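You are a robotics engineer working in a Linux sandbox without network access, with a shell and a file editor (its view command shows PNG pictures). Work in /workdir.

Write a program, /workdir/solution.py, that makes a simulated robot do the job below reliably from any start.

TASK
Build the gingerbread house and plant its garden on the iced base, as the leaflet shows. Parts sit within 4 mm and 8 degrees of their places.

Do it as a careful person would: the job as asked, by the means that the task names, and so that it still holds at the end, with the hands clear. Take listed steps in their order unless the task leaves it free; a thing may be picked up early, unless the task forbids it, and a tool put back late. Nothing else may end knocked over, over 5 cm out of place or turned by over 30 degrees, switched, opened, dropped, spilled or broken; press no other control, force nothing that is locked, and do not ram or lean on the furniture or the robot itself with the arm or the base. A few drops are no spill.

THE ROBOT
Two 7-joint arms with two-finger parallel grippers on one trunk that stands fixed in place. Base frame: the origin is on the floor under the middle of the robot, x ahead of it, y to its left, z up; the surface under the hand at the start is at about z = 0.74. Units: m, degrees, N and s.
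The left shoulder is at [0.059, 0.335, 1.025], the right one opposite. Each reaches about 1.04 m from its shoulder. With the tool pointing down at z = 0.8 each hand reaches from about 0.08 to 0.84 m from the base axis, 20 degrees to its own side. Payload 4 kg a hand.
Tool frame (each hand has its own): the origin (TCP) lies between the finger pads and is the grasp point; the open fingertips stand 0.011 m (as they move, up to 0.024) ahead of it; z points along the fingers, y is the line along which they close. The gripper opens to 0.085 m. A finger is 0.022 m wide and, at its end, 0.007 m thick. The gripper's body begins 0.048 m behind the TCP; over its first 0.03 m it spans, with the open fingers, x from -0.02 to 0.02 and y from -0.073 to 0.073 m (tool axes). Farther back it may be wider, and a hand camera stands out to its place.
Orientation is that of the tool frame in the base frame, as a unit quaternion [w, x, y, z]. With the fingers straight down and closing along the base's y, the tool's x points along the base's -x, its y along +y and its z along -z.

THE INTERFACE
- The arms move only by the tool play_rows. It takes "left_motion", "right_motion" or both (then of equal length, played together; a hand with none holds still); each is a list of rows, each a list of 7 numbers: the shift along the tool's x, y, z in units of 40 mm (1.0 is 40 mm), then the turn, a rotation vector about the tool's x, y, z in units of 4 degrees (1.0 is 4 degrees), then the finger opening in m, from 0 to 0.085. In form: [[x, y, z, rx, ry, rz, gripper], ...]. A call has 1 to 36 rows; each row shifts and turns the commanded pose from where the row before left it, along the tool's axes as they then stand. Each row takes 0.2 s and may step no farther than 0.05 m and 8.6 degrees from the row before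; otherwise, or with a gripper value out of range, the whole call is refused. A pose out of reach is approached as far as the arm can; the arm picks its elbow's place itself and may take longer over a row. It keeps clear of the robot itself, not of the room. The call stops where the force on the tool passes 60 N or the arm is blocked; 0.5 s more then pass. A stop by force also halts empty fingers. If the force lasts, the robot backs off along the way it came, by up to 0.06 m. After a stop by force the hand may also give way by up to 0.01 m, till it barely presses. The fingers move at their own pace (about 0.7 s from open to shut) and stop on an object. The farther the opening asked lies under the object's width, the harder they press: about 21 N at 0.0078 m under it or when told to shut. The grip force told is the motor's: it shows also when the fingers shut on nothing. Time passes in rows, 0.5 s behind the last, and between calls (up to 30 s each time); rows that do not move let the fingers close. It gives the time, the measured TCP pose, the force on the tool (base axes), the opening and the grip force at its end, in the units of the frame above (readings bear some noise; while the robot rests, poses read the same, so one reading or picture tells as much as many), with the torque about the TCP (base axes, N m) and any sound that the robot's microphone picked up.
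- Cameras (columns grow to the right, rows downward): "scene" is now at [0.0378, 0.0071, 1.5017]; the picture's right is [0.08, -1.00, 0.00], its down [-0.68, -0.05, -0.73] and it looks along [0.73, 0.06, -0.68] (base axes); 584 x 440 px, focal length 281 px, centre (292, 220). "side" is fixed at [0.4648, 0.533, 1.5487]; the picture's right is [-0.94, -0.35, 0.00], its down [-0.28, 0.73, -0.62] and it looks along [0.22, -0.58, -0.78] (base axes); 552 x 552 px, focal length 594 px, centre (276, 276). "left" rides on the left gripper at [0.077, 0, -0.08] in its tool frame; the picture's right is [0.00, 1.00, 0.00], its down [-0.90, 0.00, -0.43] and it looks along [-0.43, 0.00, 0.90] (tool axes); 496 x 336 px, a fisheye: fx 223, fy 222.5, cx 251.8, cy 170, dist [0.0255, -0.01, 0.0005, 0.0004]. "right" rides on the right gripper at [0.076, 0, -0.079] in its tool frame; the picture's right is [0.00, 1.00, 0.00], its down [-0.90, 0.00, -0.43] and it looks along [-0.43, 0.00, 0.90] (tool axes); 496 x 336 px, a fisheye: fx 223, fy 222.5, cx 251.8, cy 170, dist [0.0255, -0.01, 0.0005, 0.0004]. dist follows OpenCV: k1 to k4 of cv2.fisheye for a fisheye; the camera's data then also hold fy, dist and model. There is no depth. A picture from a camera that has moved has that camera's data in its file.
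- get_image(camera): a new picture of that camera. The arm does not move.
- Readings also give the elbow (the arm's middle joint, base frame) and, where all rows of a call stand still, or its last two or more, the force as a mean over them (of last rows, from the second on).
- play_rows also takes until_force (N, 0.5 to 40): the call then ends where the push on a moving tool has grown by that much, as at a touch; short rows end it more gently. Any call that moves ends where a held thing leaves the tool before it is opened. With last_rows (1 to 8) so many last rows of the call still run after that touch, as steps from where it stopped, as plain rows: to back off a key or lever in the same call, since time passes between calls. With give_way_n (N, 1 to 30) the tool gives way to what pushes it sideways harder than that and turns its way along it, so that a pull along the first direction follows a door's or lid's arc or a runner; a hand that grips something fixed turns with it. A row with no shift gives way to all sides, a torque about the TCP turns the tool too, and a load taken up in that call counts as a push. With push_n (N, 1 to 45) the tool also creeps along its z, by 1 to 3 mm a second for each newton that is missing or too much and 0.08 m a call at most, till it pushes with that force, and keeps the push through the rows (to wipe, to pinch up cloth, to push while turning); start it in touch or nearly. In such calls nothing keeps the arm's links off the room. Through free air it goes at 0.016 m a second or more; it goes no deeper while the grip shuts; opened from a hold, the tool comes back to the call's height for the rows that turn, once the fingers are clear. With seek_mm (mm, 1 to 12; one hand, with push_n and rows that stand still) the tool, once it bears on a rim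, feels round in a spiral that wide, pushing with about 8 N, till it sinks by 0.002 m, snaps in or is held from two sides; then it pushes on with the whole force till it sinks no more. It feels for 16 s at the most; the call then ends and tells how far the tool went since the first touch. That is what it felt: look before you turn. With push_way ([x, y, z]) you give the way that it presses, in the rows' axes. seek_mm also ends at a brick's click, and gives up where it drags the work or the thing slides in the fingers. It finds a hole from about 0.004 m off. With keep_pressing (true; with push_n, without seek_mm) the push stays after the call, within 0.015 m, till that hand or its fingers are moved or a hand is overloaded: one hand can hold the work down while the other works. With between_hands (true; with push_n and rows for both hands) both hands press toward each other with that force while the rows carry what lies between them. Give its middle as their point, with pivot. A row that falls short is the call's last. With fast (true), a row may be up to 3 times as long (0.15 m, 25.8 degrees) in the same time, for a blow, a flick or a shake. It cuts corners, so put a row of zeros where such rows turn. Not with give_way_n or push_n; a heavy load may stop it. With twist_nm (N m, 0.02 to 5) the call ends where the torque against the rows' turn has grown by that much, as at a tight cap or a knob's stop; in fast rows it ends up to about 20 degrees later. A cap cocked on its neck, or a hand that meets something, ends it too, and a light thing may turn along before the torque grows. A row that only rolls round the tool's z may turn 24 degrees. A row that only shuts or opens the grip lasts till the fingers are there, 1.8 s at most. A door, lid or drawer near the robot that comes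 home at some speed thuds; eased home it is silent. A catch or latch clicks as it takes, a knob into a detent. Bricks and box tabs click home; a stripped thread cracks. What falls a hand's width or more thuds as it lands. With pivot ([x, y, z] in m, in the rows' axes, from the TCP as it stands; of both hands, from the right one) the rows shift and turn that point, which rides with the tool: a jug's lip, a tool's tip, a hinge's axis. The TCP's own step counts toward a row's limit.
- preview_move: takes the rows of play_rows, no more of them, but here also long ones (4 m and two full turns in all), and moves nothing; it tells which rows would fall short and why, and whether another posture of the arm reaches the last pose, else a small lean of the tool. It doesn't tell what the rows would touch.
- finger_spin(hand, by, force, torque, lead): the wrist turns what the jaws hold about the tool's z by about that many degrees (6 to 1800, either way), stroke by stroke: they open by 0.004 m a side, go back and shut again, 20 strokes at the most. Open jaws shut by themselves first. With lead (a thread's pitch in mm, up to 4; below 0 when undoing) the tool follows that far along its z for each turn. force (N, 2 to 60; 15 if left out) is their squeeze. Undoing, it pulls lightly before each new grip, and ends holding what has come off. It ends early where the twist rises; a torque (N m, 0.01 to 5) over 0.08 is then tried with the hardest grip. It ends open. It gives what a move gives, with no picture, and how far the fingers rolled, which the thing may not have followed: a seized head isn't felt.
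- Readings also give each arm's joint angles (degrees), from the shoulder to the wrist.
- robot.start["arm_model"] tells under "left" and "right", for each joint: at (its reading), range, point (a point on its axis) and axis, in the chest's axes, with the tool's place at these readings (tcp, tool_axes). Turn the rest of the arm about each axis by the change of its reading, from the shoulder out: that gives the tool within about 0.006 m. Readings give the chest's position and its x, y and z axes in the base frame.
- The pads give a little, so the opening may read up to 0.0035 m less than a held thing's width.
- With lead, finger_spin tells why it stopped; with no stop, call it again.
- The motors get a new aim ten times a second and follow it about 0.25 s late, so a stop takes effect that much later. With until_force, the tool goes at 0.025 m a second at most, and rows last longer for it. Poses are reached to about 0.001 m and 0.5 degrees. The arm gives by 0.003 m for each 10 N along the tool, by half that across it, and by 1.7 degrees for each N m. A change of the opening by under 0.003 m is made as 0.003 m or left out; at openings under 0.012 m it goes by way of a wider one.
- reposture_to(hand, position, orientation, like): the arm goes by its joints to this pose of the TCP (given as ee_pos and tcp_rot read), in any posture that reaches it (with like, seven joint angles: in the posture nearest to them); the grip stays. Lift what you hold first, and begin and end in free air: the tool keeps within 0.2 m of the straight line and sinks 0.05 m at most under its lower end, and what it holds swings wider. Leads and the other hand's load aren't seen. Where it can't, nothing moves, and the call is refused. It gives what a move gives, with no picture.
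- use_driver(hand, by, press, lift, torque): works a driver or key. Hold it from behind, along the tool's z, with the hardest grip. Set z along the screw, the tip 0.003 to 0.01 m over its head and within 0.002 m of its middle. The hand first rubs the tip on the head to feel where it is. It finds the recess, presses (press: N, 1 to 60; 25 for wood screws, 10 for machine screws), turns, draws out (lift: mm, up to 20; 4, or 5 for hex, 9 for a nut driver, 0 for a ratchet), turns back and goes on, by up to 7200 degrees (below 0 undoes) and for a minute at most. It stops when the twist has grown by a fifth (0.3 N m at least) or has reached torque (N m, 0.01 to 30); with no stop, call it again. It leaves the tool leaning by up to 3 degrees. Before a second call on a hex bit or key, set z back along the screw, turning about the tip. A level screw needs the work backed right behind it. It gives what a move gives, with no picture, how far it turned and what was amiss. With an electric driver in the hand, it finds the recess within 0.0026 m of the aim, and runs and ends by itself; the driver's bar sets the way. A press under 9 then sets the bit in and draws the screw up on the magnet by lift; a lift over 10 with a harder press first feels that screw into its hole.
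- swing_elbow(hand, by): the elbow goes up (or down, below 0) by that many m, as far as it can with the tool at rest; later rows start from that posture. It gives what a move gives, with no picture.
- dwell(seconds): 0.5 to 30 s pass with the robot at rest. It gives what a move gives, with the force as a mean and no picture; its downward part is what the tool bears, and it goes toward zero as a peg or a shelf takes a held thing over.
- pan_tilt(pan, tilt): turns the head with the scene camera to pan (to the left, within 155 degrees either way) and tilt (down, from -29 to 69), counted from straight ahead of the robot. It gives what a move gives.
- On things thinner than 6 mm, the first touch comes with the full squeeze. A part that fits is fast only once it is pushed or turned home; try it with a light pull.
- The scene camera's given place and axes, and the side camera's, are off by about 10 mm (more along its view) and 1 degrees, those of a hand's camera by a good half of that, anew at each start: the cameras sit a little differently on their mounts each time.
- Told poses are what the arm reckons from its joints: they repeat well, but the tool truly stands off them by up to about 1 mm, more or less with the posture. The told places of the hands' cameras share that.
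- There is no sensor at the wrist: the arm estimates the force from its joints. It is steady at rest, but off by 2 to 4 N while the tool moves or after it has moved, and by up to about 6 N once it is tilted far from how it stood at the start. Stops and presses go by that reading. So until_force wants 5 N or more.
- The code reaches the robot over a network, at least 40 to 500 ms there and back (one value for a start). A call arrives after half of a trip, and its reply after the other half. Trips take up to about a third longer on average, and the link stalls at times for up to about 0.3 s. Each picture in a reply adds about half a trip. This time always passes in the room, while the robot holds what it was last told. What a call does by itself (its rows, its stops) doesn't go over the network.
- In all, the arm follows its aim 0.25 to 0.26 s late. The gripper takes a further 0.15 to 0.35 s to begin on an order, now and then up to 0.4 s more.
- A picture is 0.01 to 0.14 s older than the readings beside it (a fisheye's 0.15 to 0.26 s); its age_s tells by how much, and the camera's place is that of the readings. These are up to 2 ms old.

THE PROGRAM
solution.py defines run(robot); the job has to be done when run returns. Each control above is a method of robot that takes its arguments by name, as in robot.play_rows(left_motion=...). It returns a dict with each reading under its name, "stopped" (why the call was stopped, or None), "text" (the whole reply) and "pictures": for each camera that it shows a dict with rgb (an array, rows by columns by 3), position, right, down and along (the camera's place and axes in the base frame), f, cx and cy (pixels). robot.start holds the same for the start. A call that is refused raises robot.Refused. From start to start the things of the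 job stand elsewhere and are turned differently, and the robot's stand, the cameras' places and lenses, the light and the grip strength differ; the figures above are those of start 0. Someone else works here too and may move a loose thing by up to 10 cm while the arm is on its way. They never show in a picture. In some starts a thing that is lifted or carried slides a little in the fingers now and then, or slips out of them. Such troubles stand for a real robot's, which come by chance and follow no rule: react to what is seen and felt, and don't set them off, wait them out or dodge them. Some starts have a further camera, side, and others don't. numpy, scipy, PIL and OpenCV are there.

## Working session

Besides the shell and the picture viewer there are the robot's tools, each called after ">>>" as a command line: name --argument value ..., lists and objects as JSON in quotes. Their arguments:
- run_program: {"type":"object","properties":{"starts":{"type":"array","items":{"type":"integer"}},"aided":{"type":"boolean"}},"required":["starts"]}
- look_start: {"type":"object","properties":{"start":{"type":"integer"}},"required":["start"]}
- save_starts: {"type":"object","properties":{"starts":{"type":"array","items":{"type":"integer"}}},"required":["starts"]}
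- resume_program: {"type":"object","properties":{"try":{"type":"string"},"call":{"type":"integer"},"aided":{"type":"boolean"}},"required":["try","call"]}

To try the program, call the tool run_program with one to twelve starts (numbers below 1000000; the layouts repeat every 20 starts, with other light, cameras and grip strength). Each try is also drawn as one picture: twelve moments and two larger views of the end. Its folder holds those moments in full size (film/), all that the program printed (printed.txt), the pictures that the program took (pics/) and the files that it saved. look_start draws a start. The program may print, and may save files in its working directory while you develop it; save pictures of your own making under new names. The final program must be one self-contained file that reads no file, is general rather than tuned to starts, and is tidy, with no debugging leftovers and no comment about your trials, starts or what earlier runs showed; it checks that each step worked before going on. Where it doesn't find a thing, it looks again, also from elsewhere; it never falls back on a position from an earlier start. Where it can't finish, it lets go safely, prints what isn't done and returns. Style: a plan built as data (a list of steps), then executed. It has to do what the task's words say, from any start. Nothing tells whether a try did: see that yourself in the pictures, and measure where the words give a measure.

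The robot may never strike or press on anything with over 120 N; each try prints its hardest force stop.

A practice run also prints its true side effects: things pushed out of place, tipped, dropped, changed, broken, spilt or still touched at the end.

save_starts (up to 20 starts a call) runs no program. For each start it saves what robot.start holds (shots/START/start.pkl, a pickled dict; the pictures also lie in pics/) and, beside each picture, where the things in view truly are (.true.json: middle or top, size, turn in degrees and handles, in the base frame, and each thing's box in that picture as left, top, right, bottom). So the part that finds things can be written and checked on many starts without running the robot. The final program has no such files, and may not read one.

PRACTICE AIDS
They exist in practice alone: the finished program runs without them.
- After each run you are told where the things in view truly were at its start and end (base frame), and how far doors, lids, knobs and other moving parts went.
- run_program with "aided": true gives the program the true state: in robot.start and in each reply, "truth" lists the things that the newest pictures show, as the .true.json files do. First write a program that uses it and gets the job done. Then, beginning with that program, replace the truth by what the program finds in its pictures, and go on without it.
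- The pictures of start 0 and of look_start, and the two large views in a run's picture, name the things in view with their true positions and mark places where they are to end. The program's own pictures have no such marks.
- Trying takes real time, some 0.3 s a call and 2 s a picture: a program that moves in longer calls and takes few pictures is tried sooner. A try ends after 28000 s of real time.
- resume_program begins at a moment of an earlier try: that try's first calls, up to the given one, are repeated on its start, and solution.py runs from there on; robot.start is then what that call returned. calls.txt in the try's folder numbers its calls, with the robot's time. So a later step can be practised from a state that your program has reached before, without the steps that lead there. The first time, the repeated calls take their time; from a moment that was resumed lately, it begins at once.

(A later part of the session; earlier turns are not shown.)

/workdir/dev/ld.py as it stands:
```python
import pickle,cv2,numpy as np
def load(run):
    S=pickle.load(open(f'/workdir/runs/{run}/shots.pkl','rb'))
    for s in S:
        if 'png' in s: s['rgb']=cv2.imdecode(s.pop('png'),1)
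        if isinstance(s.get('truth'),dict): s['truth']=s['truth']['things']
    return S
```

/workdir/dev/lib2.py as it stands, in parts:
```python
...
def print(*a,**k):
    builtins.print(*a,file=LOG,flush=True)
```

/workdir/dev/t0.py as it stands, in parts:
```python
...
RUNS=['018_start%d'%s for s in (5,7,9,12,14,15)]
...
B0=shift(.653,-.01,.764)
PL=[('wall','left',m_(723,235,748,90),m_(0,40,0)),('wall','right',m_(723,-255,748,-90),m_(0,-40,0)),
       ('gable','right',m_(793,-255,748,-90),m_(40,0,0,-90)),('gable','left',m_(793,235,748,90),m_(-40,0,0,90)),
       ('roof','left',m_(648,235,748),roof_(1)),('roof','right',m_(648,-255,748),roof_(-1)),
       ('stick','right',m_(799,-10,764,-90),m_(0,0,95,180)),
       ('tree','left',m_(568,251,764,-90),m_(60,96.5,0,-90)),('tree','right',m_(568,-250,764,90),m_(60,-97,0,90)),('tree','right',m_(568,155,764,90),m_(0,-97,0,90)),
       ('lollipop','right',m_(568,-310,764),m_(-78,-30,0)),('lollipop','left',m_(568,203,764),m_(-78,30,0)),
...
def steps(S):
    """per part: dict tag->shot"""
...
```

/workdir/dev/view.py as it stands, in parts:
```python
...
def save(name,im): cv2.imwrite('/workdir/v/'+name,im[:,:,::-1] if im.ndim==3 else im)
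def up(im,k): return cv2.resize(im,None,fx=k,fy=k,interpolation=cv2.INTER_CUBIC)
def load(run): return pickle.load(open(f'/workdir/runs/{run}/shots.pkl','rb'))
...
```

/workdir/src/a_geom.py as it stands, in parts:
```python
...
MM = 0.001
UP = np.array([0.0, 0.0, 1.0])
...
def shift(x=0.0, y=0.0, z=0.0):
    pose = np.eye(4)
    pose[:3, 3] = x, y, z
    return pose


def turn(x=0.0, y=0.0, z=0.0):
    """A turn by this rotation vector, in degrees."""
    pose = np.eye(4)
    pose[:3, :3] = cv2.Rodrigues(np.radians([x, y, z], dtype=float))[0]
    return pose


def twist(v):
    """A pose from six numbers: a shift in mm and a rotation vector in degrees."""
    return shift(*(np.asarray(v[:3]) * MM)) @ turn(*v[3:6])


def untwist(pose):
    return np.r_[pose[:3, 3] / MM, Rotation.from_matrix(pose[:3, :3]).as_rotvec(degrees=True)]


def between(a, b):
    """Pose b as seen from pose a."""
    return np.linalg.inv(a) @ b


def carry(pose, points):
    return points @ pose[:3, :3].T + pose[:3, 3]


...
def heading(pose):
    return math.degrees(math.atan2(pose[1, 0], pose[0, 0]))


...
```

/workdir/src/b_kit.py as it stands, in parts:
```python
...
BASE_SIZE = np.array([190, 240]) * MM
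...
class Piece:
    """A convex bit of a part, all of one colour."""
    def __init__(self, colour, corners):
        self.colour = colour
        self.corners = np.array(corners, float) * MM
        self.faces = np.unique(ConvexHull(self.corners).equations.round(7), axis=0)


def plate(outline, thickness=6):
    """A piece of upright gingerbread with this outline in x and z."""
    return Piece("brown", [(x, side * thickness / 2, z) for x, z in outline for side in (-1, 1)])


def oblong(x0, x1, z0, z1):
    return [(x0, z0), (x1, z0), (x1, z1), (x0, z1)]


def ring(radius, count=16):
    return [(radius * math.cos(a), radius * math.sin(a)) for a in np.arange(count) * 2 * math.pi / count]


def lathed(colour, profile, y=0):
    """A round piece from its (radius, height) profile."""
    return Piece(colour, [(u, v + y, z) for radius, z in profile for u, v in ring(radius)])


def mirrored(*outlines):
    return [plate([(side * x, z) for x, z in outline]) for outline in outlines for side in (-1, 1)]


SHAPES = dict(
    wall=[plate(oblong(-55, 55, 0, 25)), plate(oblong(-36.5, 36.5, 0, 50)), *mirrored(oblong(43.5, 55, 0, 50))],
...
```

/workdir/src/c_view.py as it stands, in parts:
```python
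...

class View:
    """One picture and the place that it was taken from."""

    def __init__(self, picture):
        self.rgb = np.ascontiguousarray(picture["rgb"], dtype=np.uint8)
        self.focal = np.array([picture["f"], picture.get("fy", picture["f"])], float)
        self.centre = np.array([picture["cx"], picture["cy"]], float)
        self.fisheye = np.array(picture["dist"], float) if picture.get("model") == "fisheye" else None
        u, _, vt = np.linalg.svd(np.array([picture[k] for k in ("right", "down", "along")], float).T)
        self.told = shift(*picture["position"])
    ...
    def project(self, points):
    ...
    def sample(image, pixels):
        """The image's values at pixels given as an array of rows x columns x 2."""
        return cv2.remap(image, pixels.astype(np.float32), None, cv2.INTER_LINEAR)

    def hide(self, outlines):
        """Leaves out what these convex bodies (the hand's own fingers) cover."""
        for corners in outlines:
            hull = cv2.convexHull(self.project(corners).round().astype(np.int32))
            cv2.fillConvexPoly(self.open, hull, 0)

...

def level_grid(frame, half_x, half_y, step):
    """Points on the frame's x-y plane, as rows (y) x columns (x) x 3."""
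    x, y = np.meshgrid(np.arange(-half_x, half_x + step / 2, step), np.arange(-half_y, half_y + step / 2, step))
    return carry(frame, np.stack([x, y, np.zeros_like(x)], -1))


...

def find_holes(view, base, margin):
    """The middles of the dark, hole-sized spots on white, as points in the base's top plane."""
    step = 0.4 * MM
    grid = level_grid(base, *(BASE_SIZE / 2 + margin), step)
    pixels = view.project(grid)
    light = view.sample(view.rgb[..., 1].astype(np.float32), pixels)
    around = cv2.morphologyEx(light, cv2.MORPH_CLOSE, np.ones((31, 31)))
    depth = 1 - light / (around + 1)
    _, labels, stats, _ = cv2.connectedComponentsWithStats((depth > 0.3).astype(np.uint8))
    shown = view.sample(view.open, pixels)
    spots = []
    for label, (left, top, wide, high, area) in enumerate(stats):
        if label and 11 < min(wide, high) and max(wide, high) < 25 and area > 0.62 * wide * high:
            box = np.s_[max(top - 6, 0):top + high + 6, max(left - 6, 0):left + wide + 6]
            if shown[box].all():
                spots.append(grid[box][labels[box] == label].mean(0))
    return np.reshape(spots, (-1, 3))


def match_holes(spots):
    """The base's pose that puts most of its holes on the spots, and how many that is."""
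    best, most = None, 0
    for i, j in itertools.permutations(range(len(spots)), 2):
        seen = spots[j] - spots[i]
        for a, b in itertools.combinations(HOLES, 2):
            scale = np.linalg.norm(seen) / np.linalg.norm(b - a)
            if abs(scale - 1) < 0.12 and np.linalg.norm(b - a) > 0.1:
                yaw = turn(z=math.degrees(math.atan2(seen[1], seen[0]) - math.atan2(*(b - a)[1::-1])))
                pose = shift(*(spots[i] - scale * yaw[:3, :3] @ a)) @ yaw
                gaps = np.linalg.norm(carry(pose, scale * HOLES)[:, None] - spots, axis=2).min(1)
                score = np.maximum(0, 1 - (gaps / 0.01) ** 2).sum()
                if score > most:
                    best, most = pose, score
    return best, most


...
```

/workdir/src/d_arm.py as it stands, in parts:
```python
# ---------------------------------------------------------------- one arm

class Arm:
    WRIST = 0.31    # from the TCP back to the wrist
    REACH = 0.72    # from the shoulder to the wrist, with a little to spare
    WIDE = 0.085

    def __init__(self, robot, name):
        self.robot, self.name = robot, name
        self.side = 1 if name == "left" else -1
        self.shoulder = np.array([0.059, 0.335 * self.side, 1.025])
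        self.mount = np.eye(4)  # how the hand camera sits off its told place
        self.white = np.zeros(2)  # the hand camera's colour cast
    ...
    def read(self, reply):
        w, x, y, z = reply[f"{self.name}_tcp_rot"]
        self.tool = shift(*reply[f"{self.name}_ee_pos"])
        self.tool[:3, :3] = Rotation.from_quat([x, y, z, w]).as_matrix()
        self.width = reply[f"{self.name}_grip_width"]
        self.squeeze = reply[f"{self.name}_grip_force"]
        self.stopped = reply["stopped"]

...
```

View /workdir/v/a.png

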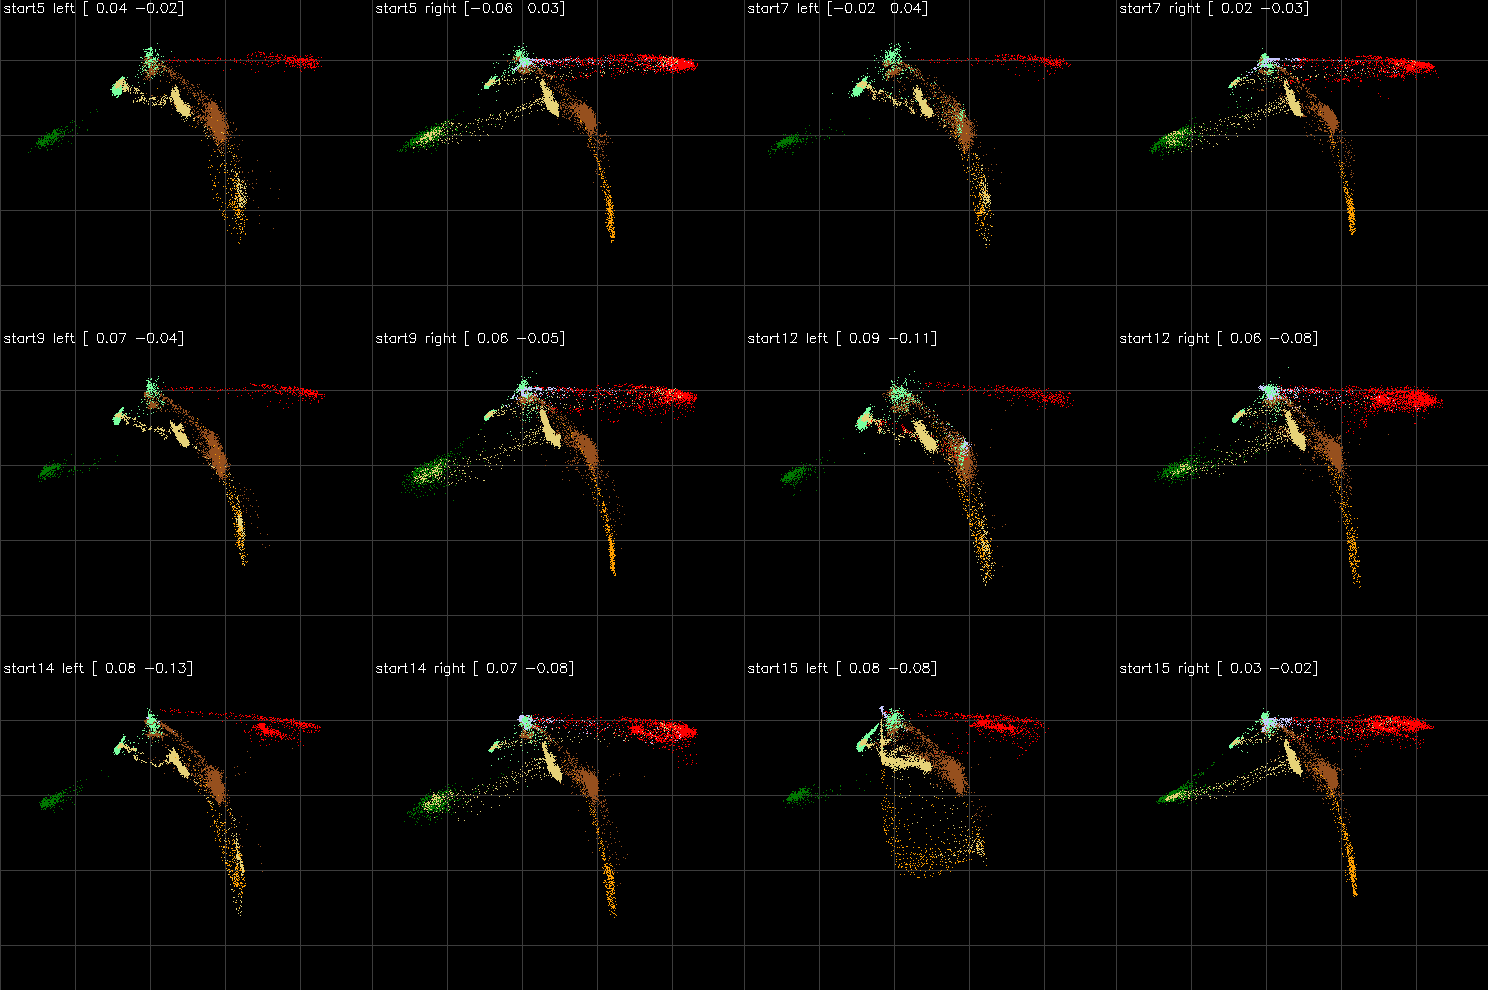

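```bash
cd /workdir; python3 - <<'E'
p='src/c_view.py'
t=open(p).read()
a=t.index("    def hide(self, outlines):"); b=t.index("def level_grid")
t=t[:a]+'''    def hide(self, bodies):
        """Leaves out what these convex bodies (the hand's own fingers) cover."""
        for corners in bodies:
            hull = cv2.convexHull(self.project(corners).round().astype(np.int32))
            cv2.fillConvexPoly(self.open, hull, 0)

    def chroma(self):
        """Red and blue against green, as logarithms, so that shade hardly changes them."""
        logs = np.log(cv2.GaussianBlur(self.rgb.astype(np.float32), (0, 0), 0.6) + 4)
        return logs[..., [0, 2]] - logs[..., 1:2] - self.white.astype(np.float32)

    def colour(self, name):
        """How much each pixel looks like this colour, from 0 to 1."""
        if name not in self.maps:
            ramps = [np.interp(channel, limits, [0, 1, 1, 0])
                     for channel, limits in zip(np.moveaxis(self.chroma(), -1, 0), COLOURS[name])]
            self.maps[name] = np.minimum(*ramps).astype(np.float32)
        return self.maps[name]


'''+t[b:]
t=t.replace('''class View:
''','''# Where each colour fades in and out, in red against green and in blue against green.
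COLOURS = dict(brown=[(0.24, 0.38, 0.62, 0.78), (-0.85, -0.65, -0.24, -0.1)],
               red=[(0.3, 0.6, 3, 4), (-0.36, -0.2, 0.2, 0.4)],
               orange=[(-0.3, -0.1, 3, 4), (-4, -3, -0.75, -0.5)],
               green=[(-4, -3, -0.5, -0.28), (-4, -3, -0.35, -0.15)],
               white=[(-0.18, -0.08, 0.12, 0.3), (-0.22, -0.1, 0.1, 0.2)])


class View:
''')
a=t.index("def find_holes"); b=t.index("def match_holes")
t=t[:a]+'''def find_holes(view, base, margin):
    """The middles of the dark, hole-sized spots on white, as points in the base's top plane."""
    grid = level_grid(base, *(BASE_SIZE / 2 + margin), 0.4 * MM)
    pixels = view.project(grid)
    light = cv2.GaussianBlur(view.sample(view.rgb[..., 2].astype(np.float32), pixels), (0, 0), 1)
    depth = 1 - light / (cv2.morphologyEx(light, cv2.MORPH_CLOSE, np.ones((33, 33))) + 1)
    deepest = cv2.dilate(depth, np.ones((33, 33)))
    _, labels, stats, _ = cv2.connectedComponentsWithStats(
        ((depth > 0.45 * deepest) & (deepest > 0.15)).astype(np.uint8))
    shown = view.sample(view.open, pixels)
    spots = []
    for label, (left, top, wide, high, area) in enumerate(stats):
        if label and 8 < min(wide, high) > 0.7 * max(wide, high) < 18 and area > 0.66 * wide * high:
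            box = np.s_[max(top - 6, 0):top + high + 6, max(left - 6, 0):left + wide + 6]
            if shown[box].all():
                spots.append(grid[box][labels[box] == label].mean(0))
    return np.reshape(spots, (-1, 3))


'''+t[b:]
t+='''

# ---------------------------------------------------------------- finding and measuring parts

def search(views, kind, level, count=6):
    """Likely poses of a part that stands on this level frame, the best first."""
    step = 2.5 * MM
    grid = level_grid(level, 0.24, 0.46, step)
    patch = level_grid(np.eye(4), 0.08, 0.08, step)
    layers = []
    for height in np.array(kind.slices) * MM:
        pixels = [view.project(grid + height * UP) for view in views]
        shown = [view.sample(view.open, p) * (np.linalg.norm(grid - view.pose[:3, 3], axis=2) < 0.36)
                 for view, p in zip(views, pixels)]
        for colour in {piece.colour for piece in kind.shape} - {"white"}:
            gap = np.min([piece.gap(patch + height * UP) for piece in kind.shape if piece.colour == colour], 0)
            votes = sum(view.sample(view.colour(colour), p) * s for view, p, s in zip(views, pixels, shown))
            layers.append((colour, gap < 0, (gap > 4 * MM) & (gap < 11 * MM), votes / (sum(shown) + 0.3)))
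    yaws = [0] if kind.round else range(0, 180, 9)
    scores = np.zeros((len(yaws), *grid.shape[:2]), np.float32)
    for colour, inside, outside, votes in layers:
        sizes = np.sum([(i.sum(), o.sum()) for c, i, o, _ in layers if c == colour], 0)
        kernel = np.float32(inside / sizes[0] - outside / sizes[1])
        for score, yaw in zip(scores, yaws):
            spin = cv2.getRotationMatrix2D(((len(kernel) - 1) / 2,) * 2, -yaw, 1)
            score += cv2.filter2D(np.float32(votes), -1, cv2.warpAffine(kernel, spin, kernel.shape))
    best = scores.max(0) / len({layer[0] for layer in layers})
    peaks = np.argwhere((best == cv2.dilate(best, np.ones((11, 11)))) & (best > 0.15))
    return [shift(*grid[i, j]) @ turn(z=heading(level) + yaws[scores[:, i, j].argmax()])
            for i, j in sorted(peaks, key=lambda peak: -best[tuple(peak)])[:count]]


def outline(view, kind, pose, others):
    """For each piece: its colour, and the points and outward ways of its outline that can be seen."""
    eye = between(pose, view.pose)[:3, 3]
    bodies = [(piece, piece.faces) for piece in kind.shape]
    bodies += [(piece, piece.faces @ between(place, pose)) for other, place in others for piece in other.shape]
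    for piece in kind.shape:
        rays = piece.corners - eye
        axes = np.linalg.svd(rays.mean(0, keepdims=True))[2]
        flat = rays @ axes[1:].T / np.abs(rays @ axes[:1].T) * view.focal[0]
        loop = cv2.convexHull(np.float32(flat), returnPoints=False).ravel()
        loop = np.r_[loop, loop[0]]
        run = np.r_[0, np.cumsum(np.linalg.norm(np.diff(flat[loop], axis=0), axis=1))]
        at = np.interp(np.arange(1, run[-1], 2.5), run, np.arange(len(run)))
        a, b = rays[loop[at.astype(int)]], rays[loop[at.astype(int) + 1]]
        points = a + (b - a) * (at % 1)[:, None]
        ways = np.cross(a, b)
        ways /= -np.sign(ways @ rays.mean(0))[:, None] * np.linalg.norm(ways, axis=1, keepdims=True)
        seen = (points + eye)[:, 2] > kind.foot * MM
        for body, faces in bodies:
            if body is not piece or faces is not piece.faces:
                slope = (points + 0.4 * MM * ways) @ faces[:, :3].T
                cross = -(faces[:, :3] @ eye + faces[:, 3]) / np.where(slope == 0, 1e-12, slope)
                enter, leave = np.where(slope < 0, cross, 0).max(1), np.where(slope >= 0, cross, 9).min(1)
                seen &= (enter > leave) | ((enter > 0.985) & (body.colour != piece.colour))
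        if seen.any():
            yield piece.colour, points[seen] + eye, ways[seen]


def find_edges(view, kind, pose, others, span):
    """Outline points, their outward ways in the picture, and the pixels where the colour ends."""
    for colour, points, ways in outline(view, kind, pose, others):
        pixels = view.project(carry(pose, points))
        ways = view.project(carry(pose, points + MM * ways)) - pixels
        scale = np.linalg.norm(ways, axis=1, keepdims=True)
        ways /= scale
        reach = math.ceil(2 * max(2.5, span * np.median(scale)))
        offsets = np.arange(-reach - 3, reach + 4) / 2
        line = pixels[:, None] + offsets[:, None] * ways[:, None]
        profile, shown = view.sample(view.colour(colour), line), view.sample(view.open, line)
        fall = cv2.filter2D(profile, -1, np.float32([[1, 1, 1, 0, -1, -1, -1]]) / 3)[:, 2:-2]
        fall *= cv2.erode(shown, np.ones((1, 7)))[:, 2:-2]
        offsets = offsets[2:-2]
        best = 1 + (fall * np.exp(-2 * (offsets / reach) ** 2))[:, 1:-1].argmax(1)
        before, peak, after = (fall[np.arange(len(best)), best + k] for k in (-1, 0, 1))
        offset = offsets[best] + np.clip((after - before) / (4 * np.maximum(2 * peak - before - after, 1e-3)), -1, 1)
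        usable = shown[:, reach - 1:reach + 8].all(1)
        if usable.any():
            yield (points[usable], ways[usable], (pixels + offset[:, None] * ways)[usable], peak[usable] > 0.3)


@dataclass
class Fit:
    pose: np.ndarray
    share: float = 0.0  # of the outline in view, how much lies on an edge of the right colour
    points: int = 0

    @property
    def good(self):
        return self.share > 0.5 and self.points >= 15


def fit(views, kind, guess, slack, others=(), spans=(6, 4, 2.5, 1.5, 1.5)):
    """Moves the part's outline onto the edges in the pictures.

    slack says how far off the guess may be (mm and degrees, in the part's axes), spans how far
    an edge is looked for in each round (mm), and others are the parts that stand nearby.
    """
    slack = np.r_[slack, 0.5]
    v = np.zeros(7)  # the last number is how far blur draws the edges in, in pixels
    for span in spans:
        edges = [(view, *edge) for view in views for edge in find_edges(view, kind, guess @ twist(v), others, span)]
        if not edges:
            return Fit(guess)
        found = np.concatenate([edge[-1] for edge in edges])

        def misses(v):
            pose = guess @ twist(v)
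            return np.concatenate([((view.project(carry(pose, points)) - pixels) * ways).sum(1)
                                   for view, points, ways, pixels, _ in edges]) - 0.4 - v[6]

        miss = misses(v)
        slopes = np.transpose([(misses(v + 0.1 * unit) - miss) / 0.1 for unit in np.eye(7)])
        step = np.zeros(7)
        for softness in (span, 0.7 * span, 0.5 * span):
            weights = found / (1 + ((miss + slopes @ step) / softness) ** 2)
            step = -np.linalg.solve(slopes.T * weights @ slopes + np.diag(slack ** -2.0),
                                    slopes.T @ (weights * miss) + v / slack ** 2)
        v += step
    return Fit(guess @ twist(v), np.mean(found & (np.abs(misses(v)) < 1.2)), len(found))
'''
open(p,'w').write(t)
p='src/b_kit.py'
t=open(p).read()
t=t.replace('''.round(7), axis=0)
''','''.round(7), axis=0)

    def gap(self, points):
        """About how far the points lie outside the piece."""
        return (points @ self.faces[:, :3].T + self.faces[:, 3]).max(-1)
''')
a=t.index("SHAPES = dict(")
t=t[:a]+'''@dataclass(eq=False)
class Kind:
    name: str
    shape: list
    rest: float          # the height of its origin before it is used, from the top of the base
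    slices: tuple        # the heights on it at which it is searched for
    round: bool = False  # the same from all sides
    foot: float = -99    # a holder hides it below this height


WALL = Kind("wall", [plate(oblong(-55, 55, 0, 25)), plate(oblong(-36.5, 36.5, 0, 50)),
                     *mirrored(oblong(43.5, 55, 0, 50))],
            rest=-16, slices=(20, 44, 58), foot=12)
GABLE = Kind("gable", [plate([(-55, 26), (55, 26), (55, 50), (0, 88.5), (-55, 50)]), plate(oblong(-36.5, 36.5, 0, 50)),
                       *mirrored(oblong(43.5, 55, 0, 50), [(54, 50.5), (59, 58), (66.5, 53), (55, 37), (50, 45)])],
             rest=-16, slices=(20, 44, 72), foot=12)
ROOF = Kind("roof", [plate(oblong(-32.5, 32.5, 0, 5), 110),
                     lathed("red", [(8.75, 5), (8.75, 15), (7.5, 20), (5, 23)]),
                     *[lathed("white", [(6, 5), (5, 7), (3, 8)], y) for y in (-32, 32)]],
            rest=-16, slices=(4, 16))
STICK = Kind("stick", [Piece(("red", "white")[k % 2], [(x, *yz) for x in (10 * k - 55, 10 * k - 45) for yz in ring(6)])
                       for k in range(11)],
             rest=0, slices=(2,))
TREE = Kind("tree", [lathed("green", [(11, 6), (10.5, 14), (0.5, 46)])], rest=0, slices=(12, 24), round=True)
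LOLLIPOP = Kind("lollipop", [lathed("orange", [(10 * math.sin(a), 36 + 10 * math.cos(a))
                                               for a in np.linspace(0.2, 2.94, 9)])],
                rest=0, slices=(36,), round=True)
TOADSTOOL = Kind("toadstool", [lathed("red", [(9.5, 12), (11, 15), (10.5, 20), (8, 24.5), (3.5, 27.5)])],
                 rest=0, slices=(19,), round=True)
'''
open(p,'w').write(t)
p='src/d_arm.py'
t=open(p).read()
t=t.replace('''# ---------------------------------------------------------------- one arm
''','''# ---------------------------------------------------------------- one arm

def finger_bodies(width):
    """Convex bodies, in the tool's frame, that enclose the fingers at this opening."""
    gap, tip = width / MM / 2, 24 - 13 * (width / 0.085) ** 2.3
    sections = [[(gap - 1, tip + 1), (gap + 9, tip + 1), (gap + 9, tip - 40), (gap - 1, tip - 40)],
                [(gap + 4, tip - 16), (gap + 16, tip - 18), (gap + 30, tip - 42), (gap - 1, tip - 42)],
                [(gap, tip - 36), (gap + 30, tip - 36), (76, -62), (76, -75), (0, -75), (0, -46)]]
    return [np.array([(x, side * y, z) for y, z in section for x in (-half, half)]) * MM
            for section, half in zip(sections, (12, 15, 21)) for side in (-1, 1)]

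''')
open(p,'w').write(t)
E
cat >> dev/t0.py <<'E'
KINDS={k.name:k for k in (WALL,GABLE,ROOF,STICK,TREE,LOLLIPOP,TOADSTOOL)}
CAL=pickle.load(open('/workdir/dev/cal2.pkl','rb'))
def vw(run,s):
    v=View(s); h=s['cam']; v.pose=v.told@CAL[run,h][0]; v.white=CAL[run,h,'w']
    v.hide([carry(s['tool'],c) for c in finger_bodies(s['w'])]); return v
def draw(v,kind,pose,others=(),k=3,half=None):
    im=up((255*(v.rgb/255*(0.55+0.45*v.open[...,None]))**0.75).astype(np.uint8),k); allp=[v.project(pose[:3,3])[None]]
    for pts,ways,px,ok in find_edges(v,kind,pose,others,1.5):
        m=v.project(carry(pose,pts)); allp.append(m)
        for a,b,o in zip(m,px,ok):
            good=o and np.linalg.norm(a-b)<1.6
            cv2.circle(im,tuple(((a+.5)*k).astype(int).tolist()),1,(0,255,255) if good else (255,0,255),-1)
    P=np.concatenate(allp); c=(P.min(0)+P.max(0))/2*k; hx,hy=half or (150,200)
    return cv2.getRectSubPix(im,(2*hx,2*hy),tuple(c.tolist()))
E
cat > dev/t3.py <<'E'
from t0 import *
run='018_start14'; S=load(run); st=steps(S); ims=[]
for s in (S[11],st[0]['look2'],st[0]['around'],st[0]['over'],st[4]['over'],st[10]['over']):
    v=vw(run,s); im=(255*(v.rgb/255)**0.6).astype(np.uint8); cv2.drawContours(im,cv2.findContours(v.open,cv2.RETR_LIST,cv2.CHAIN_APPROX_NONE)[0],-1,(0,255,255)); ims.append(im)
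save('a.png',grid(ims,3))
ims=[]
for i in (0,2,4,6,7,10,12):
    k,h,T,Q=PL[i]; K=KINDS[k]; V=[vw(run,st[i][t]) for t in('look1','look2','around')]
    t=time.time(); f=fit(V,K,T@twist([2,-2,0,0,0,2]),[10,10,3,2,2,10]); print(k,untwist(between(T,f.pose)).round(2),round(f.share,2),f.points,round(time.time()-t,2))
    ims+=[draw(v,K,f.pose,k=3 if i<7 else 5,half=(120,270 if i<7 else 130)) for v in V]
save('b.png',np.vstack([grid(ims[:12],6),np.pad(grid(ims[12:],6),((0,0),(0,0),(0,0)))]))
E
cd dev; python3 t3.py
```

```text
wall [ 0.94  0.26 -2.73 -0.05 -0.42  0.24] 0.8 317 0.06
gable [ 0.98 -0.09  2.02 -0.41 -1.36 -0.16] 0.83 258 0.08
roof [ 0.33 -0.25 -0.67 -0.11  1.48  0.15] 0.81 599 0.09
stick [ 0.41  0.6  -1.5   1.13 -0.86 -0.13] 0.89 521 0.18
tree [-0.63 -0.25 -2.74  0.03  4.43  8.23] 0.78 144 0.02
lollipop [ 0.26 -0.78 -0.57  0.09 -0.08  5.08] 0.92 108 0.02
toadstool [ 0.36 -0.09 -0.77  0.23  0.07 -0.44] 0.93 110 0.02
```

View /workdir/v/a.png

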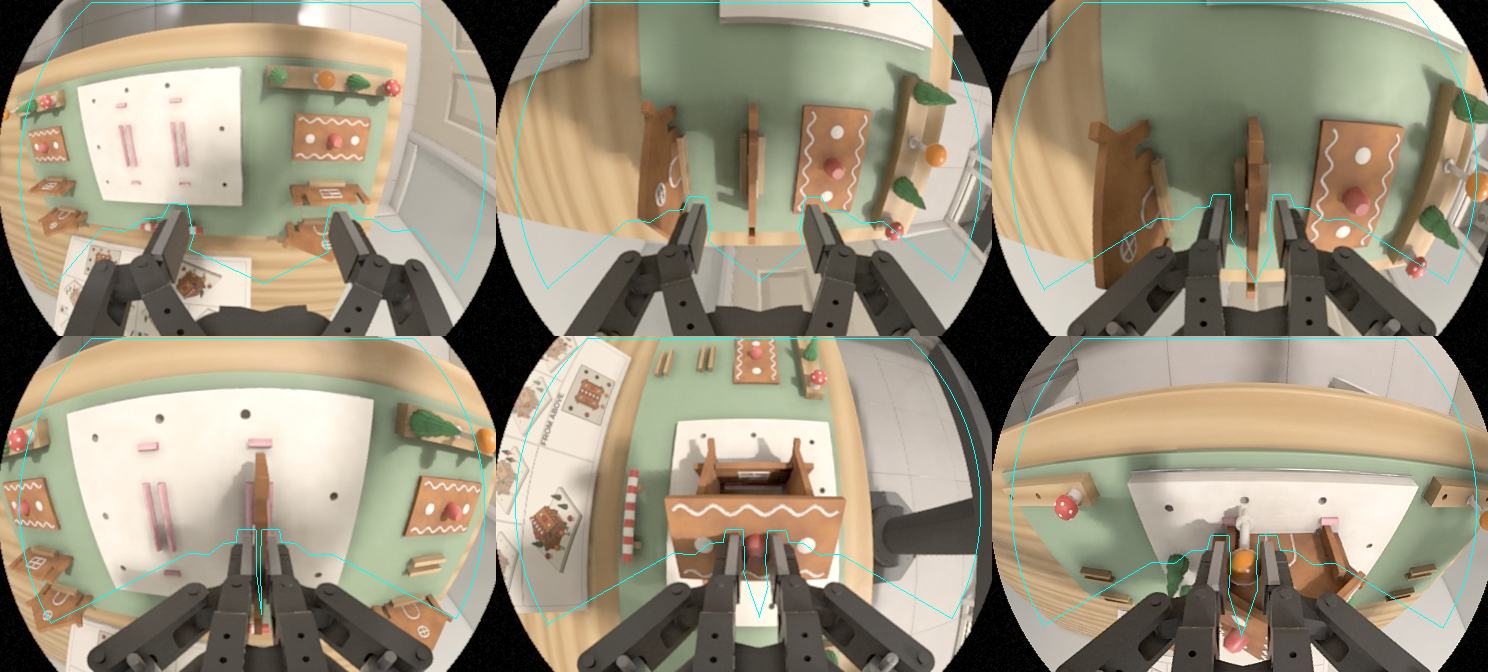

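View /workdir/v/b.png

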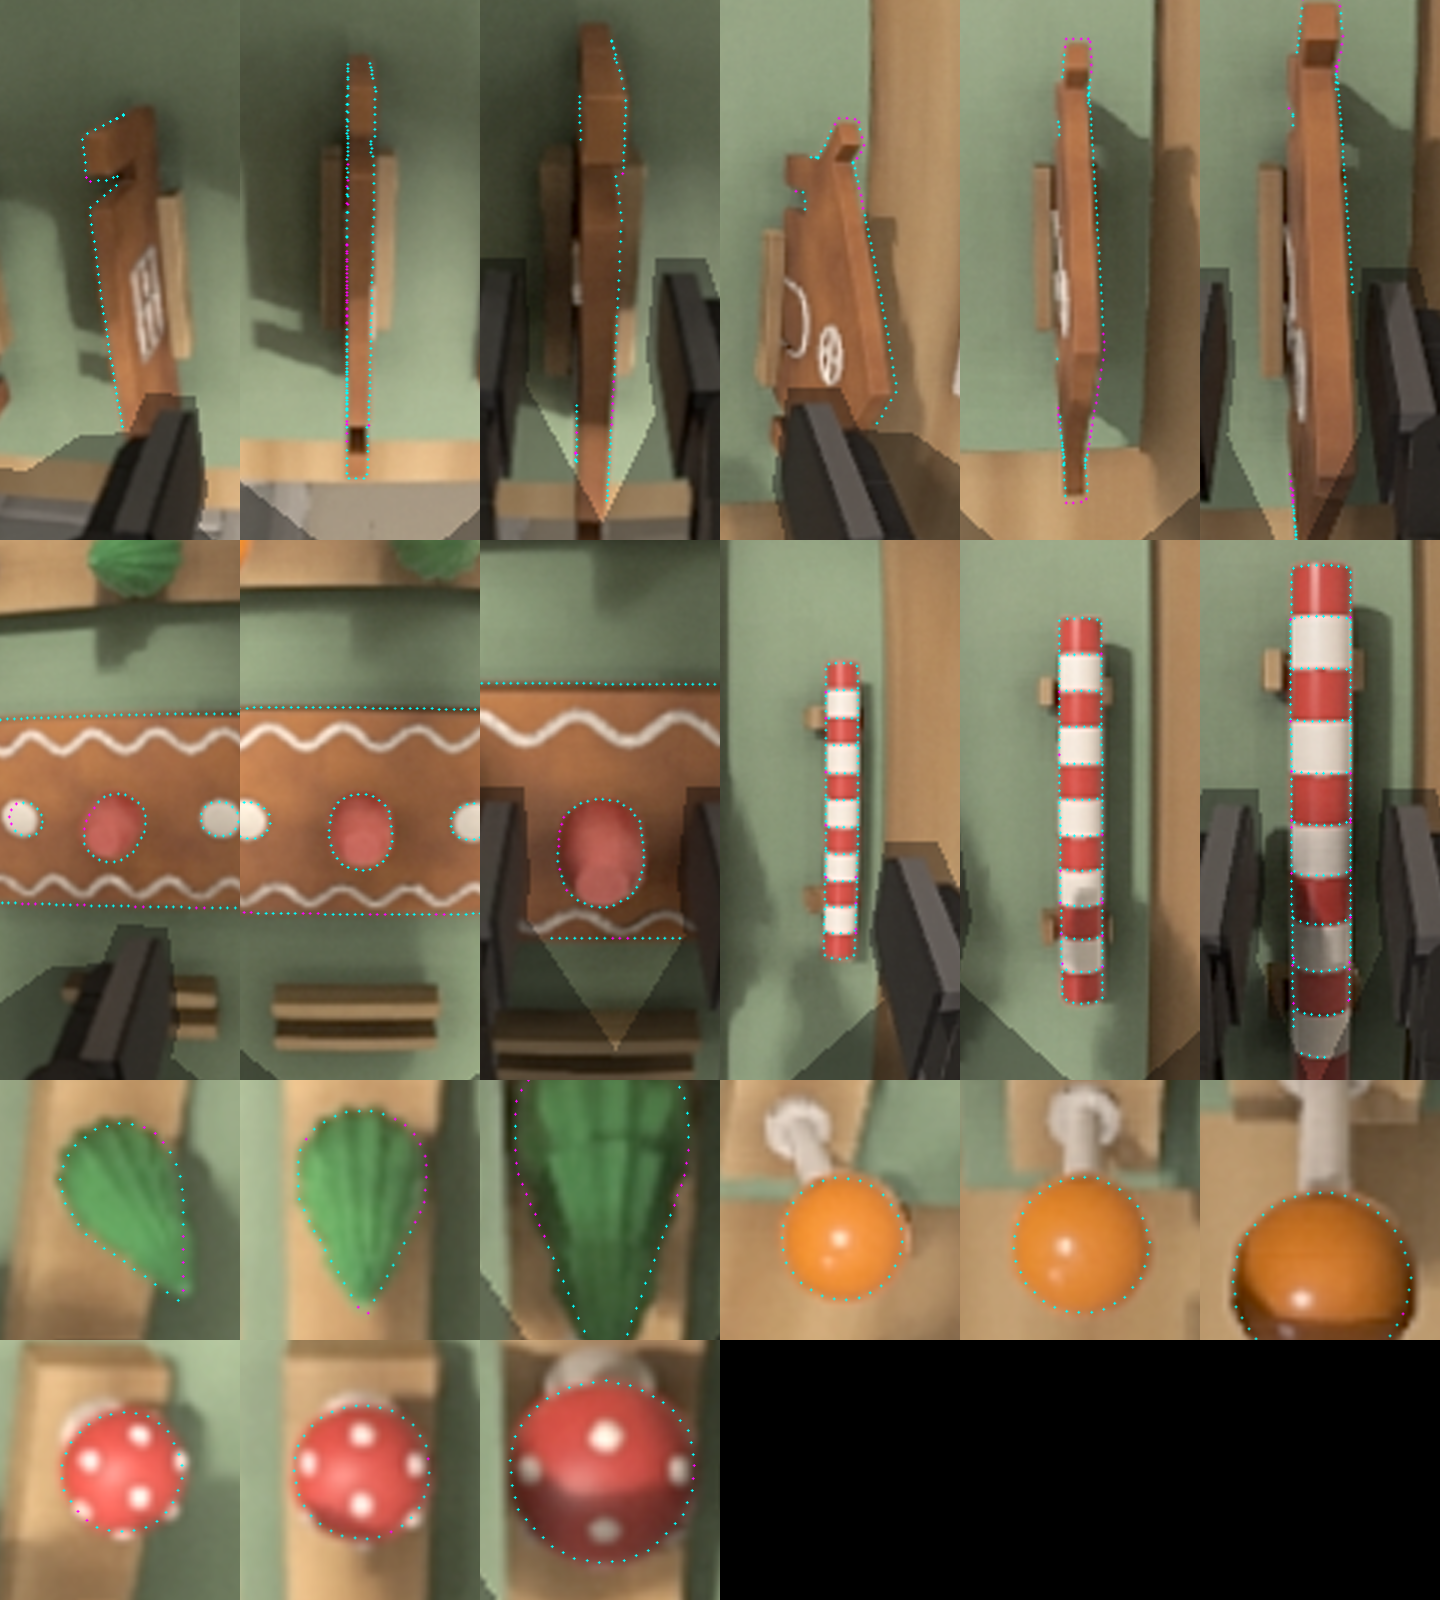

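```bash
cd /workdir; python3 - <<'E'
p='src/c_view.py'
t=open(p).read()
t=t.replace('''        seen = (points + eye)[:, 2] > kind.foot * MM
''','''        seen = np.ones(len(points), bool)
''')
t=t.replace('''    bodies = [(piece, piece.faces) for piece in kind.shape]
''','''    bodies = [(piece, piece.faces) for piece in [*kind.shape, *kind.holder]]
''')
open(p,'w').write(t)
p='src/b_kit.py'
t=open(p).read()
t=t.replace("    foot: float = -99    # a holder hides it below this height\n","    holder: tuple = ()   # what hides its foot\n")
t=t.replace("foot=12","holder=RAILS")
t=t.replace('WALL = Kind(','RAILS = [Piece("wood", [(x, side * y, z) for x in (-32, 32) for y in (3.3, 10) for z in (-1, 11)]) for side in (-1, 1)]\nWALL = Kind(')
open(p,'w').write(t)
p='src/d_arm.py'
t=open(p).read()
a=t.index("    gap, tip ="); b=t.index("class Arm")
t=t[:a]+'''    gap, tip = width / MM / 2, 24 - 13 * (width / 0.085) ** 2.3
    sections = [[(gap - 0.5, tip), (gap + 8, tip), (gap + 8, tip - 40), (gap - 0.5, tip - 40)],
                [(gap + 4, tip - 18), (gap + 14, tip - 22), (gap + 24, tip - 44), (gap, tip - 44)],
                [(gap + 3, tip - 42), (gap + 26, tip - 42), (70, -66), (70, -75), (14, -75), (14, -56)]]
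    bodies = [[(x, side * y, z) for y, z in section for x in (-half, half)]
              for section, half in zip(sections, (11, 12, 19)) for side in (-1, 1)]
    palm = [(x, y, z) for x in (-25, 25) for y in (-40, 40) for z in (-52, -75)]
    return [np.array(corners) * MM for corners in [*bodies, palm]]


'''+t[b:]
open(p,'w').write(t)
E
cat > dev/t4.py <<'E'
from t0 import *
from scipy.optimize import minimize
D={k:[] for k in KINDS}
for run in RUNS:
    S=load(run); st=steps(S)
    for (k,h,T,Q),d in zip(PL,st):
        b=CAL[run,h][1]; off=shift(*(b[:3,3]-B0[:3,3])*[1,1,0])
        if k=='roof' and run in RUNS[:3]: continue
        V=[vw(run,d[t]) for t in('look1','look2','around')]
        if k in('gable',): V+=[vw(run,st[0 if h=='left' else 1][t]) for t in('look1','look2')]
        if k in('tree','toadstool') and h=='left': V+=[vw(run,st[4]['look2']),vw(run,st[0]['look1'])]
        for v in V:
            for p in KINDS[k].shape: v.colour(p.colour)
            v.rgb=None
        D[k].append((V,off@T))
def hook(p): return [plate([(-55,26),(55,26),(55,p[0]),(0,p[1]),(-55,p[0])]), plate(oblong(-36.5,36.5,0,50)),*mirrored(oblong(43.5,55,0,p[0]),[(p[2],p[3]),(p[4],p[5]),(p[6],p[7]),(55,p[8]),(50,45)])]
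M=dict(gable=(hook,[50,88.5,54,50.5,59,58,66.5,53,37]),
 tree=(lambda p:[lathed('green',[(p[0],p[1]),(p[2],18),(p[3],32),(p[4],p[5])])],[11,6,9.5,5,.7,46]),
 toadstool=(lambda p:[lathed('red',[(p[0],p[1]),(p[2],15),(p[3],20),(p[4],24.5),(3.5,p[5])])],[9.5,12,11,10.5,8,27.5]),
 lollipop=(lambda p:[lathed('orange',[(p[0]*math.sin(a),p[1]+p[0]*math.cos(a)) for a in np.linspace(.2,2.94,9)])],[10,36]),
 wall=(lambda p:[plate(oblong(-p[0],p[0],0,25),p[2]),plate(oblong(-36.5,36.5,0,p[1]),p[2]),*[plate(oblong(s*43.5,s*p[0],0,p[1]),p[2]) for s in(-1,1)]],[55,50,6]),
 roof=(lambda p:[plate(oblong(-p[0],p[0],0,p[1]),2*p[2]),lathed('red',[(p[3],5),(p[3],15),(p[4],20),(5,p[5])]),*[lathed('white',[(p[6],5),(p[6]-1,7),(3,8)],y) for y in(-p[7],p[7])]],[32.5,5,55,8.75,7.5,23,6,32]))
for k in sys.argv[1:]:
    f,p=M[k]; p=np.array(p,float); K=KINDS[k]; data=D[k][:12]
    for it in range(3):
        K.shape=f(p); poses=[fit(V,K,T,[.25,.25,.25,.1,.1,.2],spans=(3,2,1.5)).pose for V,T in data]
        def cost(q):
            K.shape=f(q); r=[]
            for (V,T),P in zip(data,poses):
                for v in V:
                    for pts,w,px,ok in find_edges(v,K,P,(),2.5):
                        r.append(np.where(ok,np.minimum((((v.project(carry(P,pts))-px)*w).sum(1)-.4)**2,2.5),2.5))
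            return np.concatenate(r).mean()
        c=cost(p); st_=[.8,.5,.25][it]
        for rep in range(2):
          for j in range(len(p)):
            for s in(1,-1):
                while True:
                    q=p.copy(); q[j]+=s*st_; cq=cost(q)
                    if cq<c-1e-3: p,c=q,cq
                    else: break
        print(k,p.round(2).tolist(),round(c,3),np.mean([untwist(between(T,P)) for (V,T),P in zip(data,poses)],0).round(2),flush=True)
E
cd dev; (timeout 560 python3 t4.py gable wall > /tmp/o1 &  timeout 560 python3 t4.py tree toadstool lollipop roof > /tmp/o2; wait); cat /tmp/o1 /tmp/o2
```

```text
gable [49.2, 86.9, 55.6, 50.5, 59.8, 55.6, 65.7, 52.2, 37.0] 1.025 [ 0.12  0.1  -0.06 -0.04 -0.03 -0.04]
gable [48.7, 86.4, 55.6, 50.5, 60.3, 55.1, 65.7, 51.7, 36.5] 1.008 [ 0.07  0.1   0.47 -0.04 -0.04 -0.04]
gable [48.45, 85.9, 55.6, 50.5, 60.3, 55.1, 65.7, 51.7, 36.5] 1.009 [ 0.09  0.1   0.69 -0.03 -0.03 -0.04]
wall [54.2, 48.4, 6.0] 0.926 [ 0.39  0.16  0.11 -0.02  0.01 -0.07]
wall [53.7, 48.9, 5.5] 0.853 [ 0.09  0.18  0.29 -0.02  0.   -0.07]
wall [53.7, 49.15, 5.5] 0.836 [-0.06  0.18  0.19 -0.03 -0.   -0.07]
tree [10.2, 2.8, 7.9, 5.0, 0.7, 45.2] 0.843 [-0.58  0.12 -0.57 -0.01 -0.01  0.  ]
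tree [10.2, 1.8, 7.9, 5.0, 0.7, 44.7] 0.799 [-0.37  0.15 -0.33 -0.02 -0.02 -0.  ]
tree [10.2, 1.55, 7.9, 4.75, 0.7, 44.7] 0.791 [-0.27  0.13 -0.17 -0.03 -0.01 -0.  ]
toadstool [9.5, 11.2, 11.8, 10.5, 8.8, 27.5] 0.63 [-0.29  0.18 -0.38 -0.01 -0.01 -0.  ]
toadstool [9.5, 11.2, 11.8, 10.5, 8.3, 27.5] 0.618 [-0.26  0.17 -0.38 -0.01 -0.01  0.  ]
toadstool [9.75, 11.2, 11.8, 10.5, 8.3, 27.5] 0.611 [-0.19  0.17 -0.21 -0.01 -0.01 -0.  ]
lollipop [10.0, 36.0] 0.568 [-0.28  0.02 -0.34 -0.   -0.03 -0.  ]
lollipop [10.0, 36.0] 0.568 [-0.28  0.02 -0.34 -0.   -0.03 -0.  ]
lollipop [10.0, 35.75] 0.554 [-0.28  0.02 -0.34 -0.   -0.03 -0.  ]
roof [31.7, 4.2, 55.0, 9.55, 7.5, 23.8, 6.8, 33.6] 0.837 [ 0.37 -0.32 -0.19 -0.    0.1  -0.02]
roof [31.7, 3.7, 55.0, 9.55, 7.5, 23.8, 6.8, 33.1] 0.805 [ 0.18 -0.29  0.   -0.01 -0.03 -0.03]
roof [31.7, 3.95, 54.5, 9.3, 7.5, 23.8, 6.8, 33.1] 0.756 [ 0.14 -0.28  0.23 -0.01 -0.05 -0.03]
```

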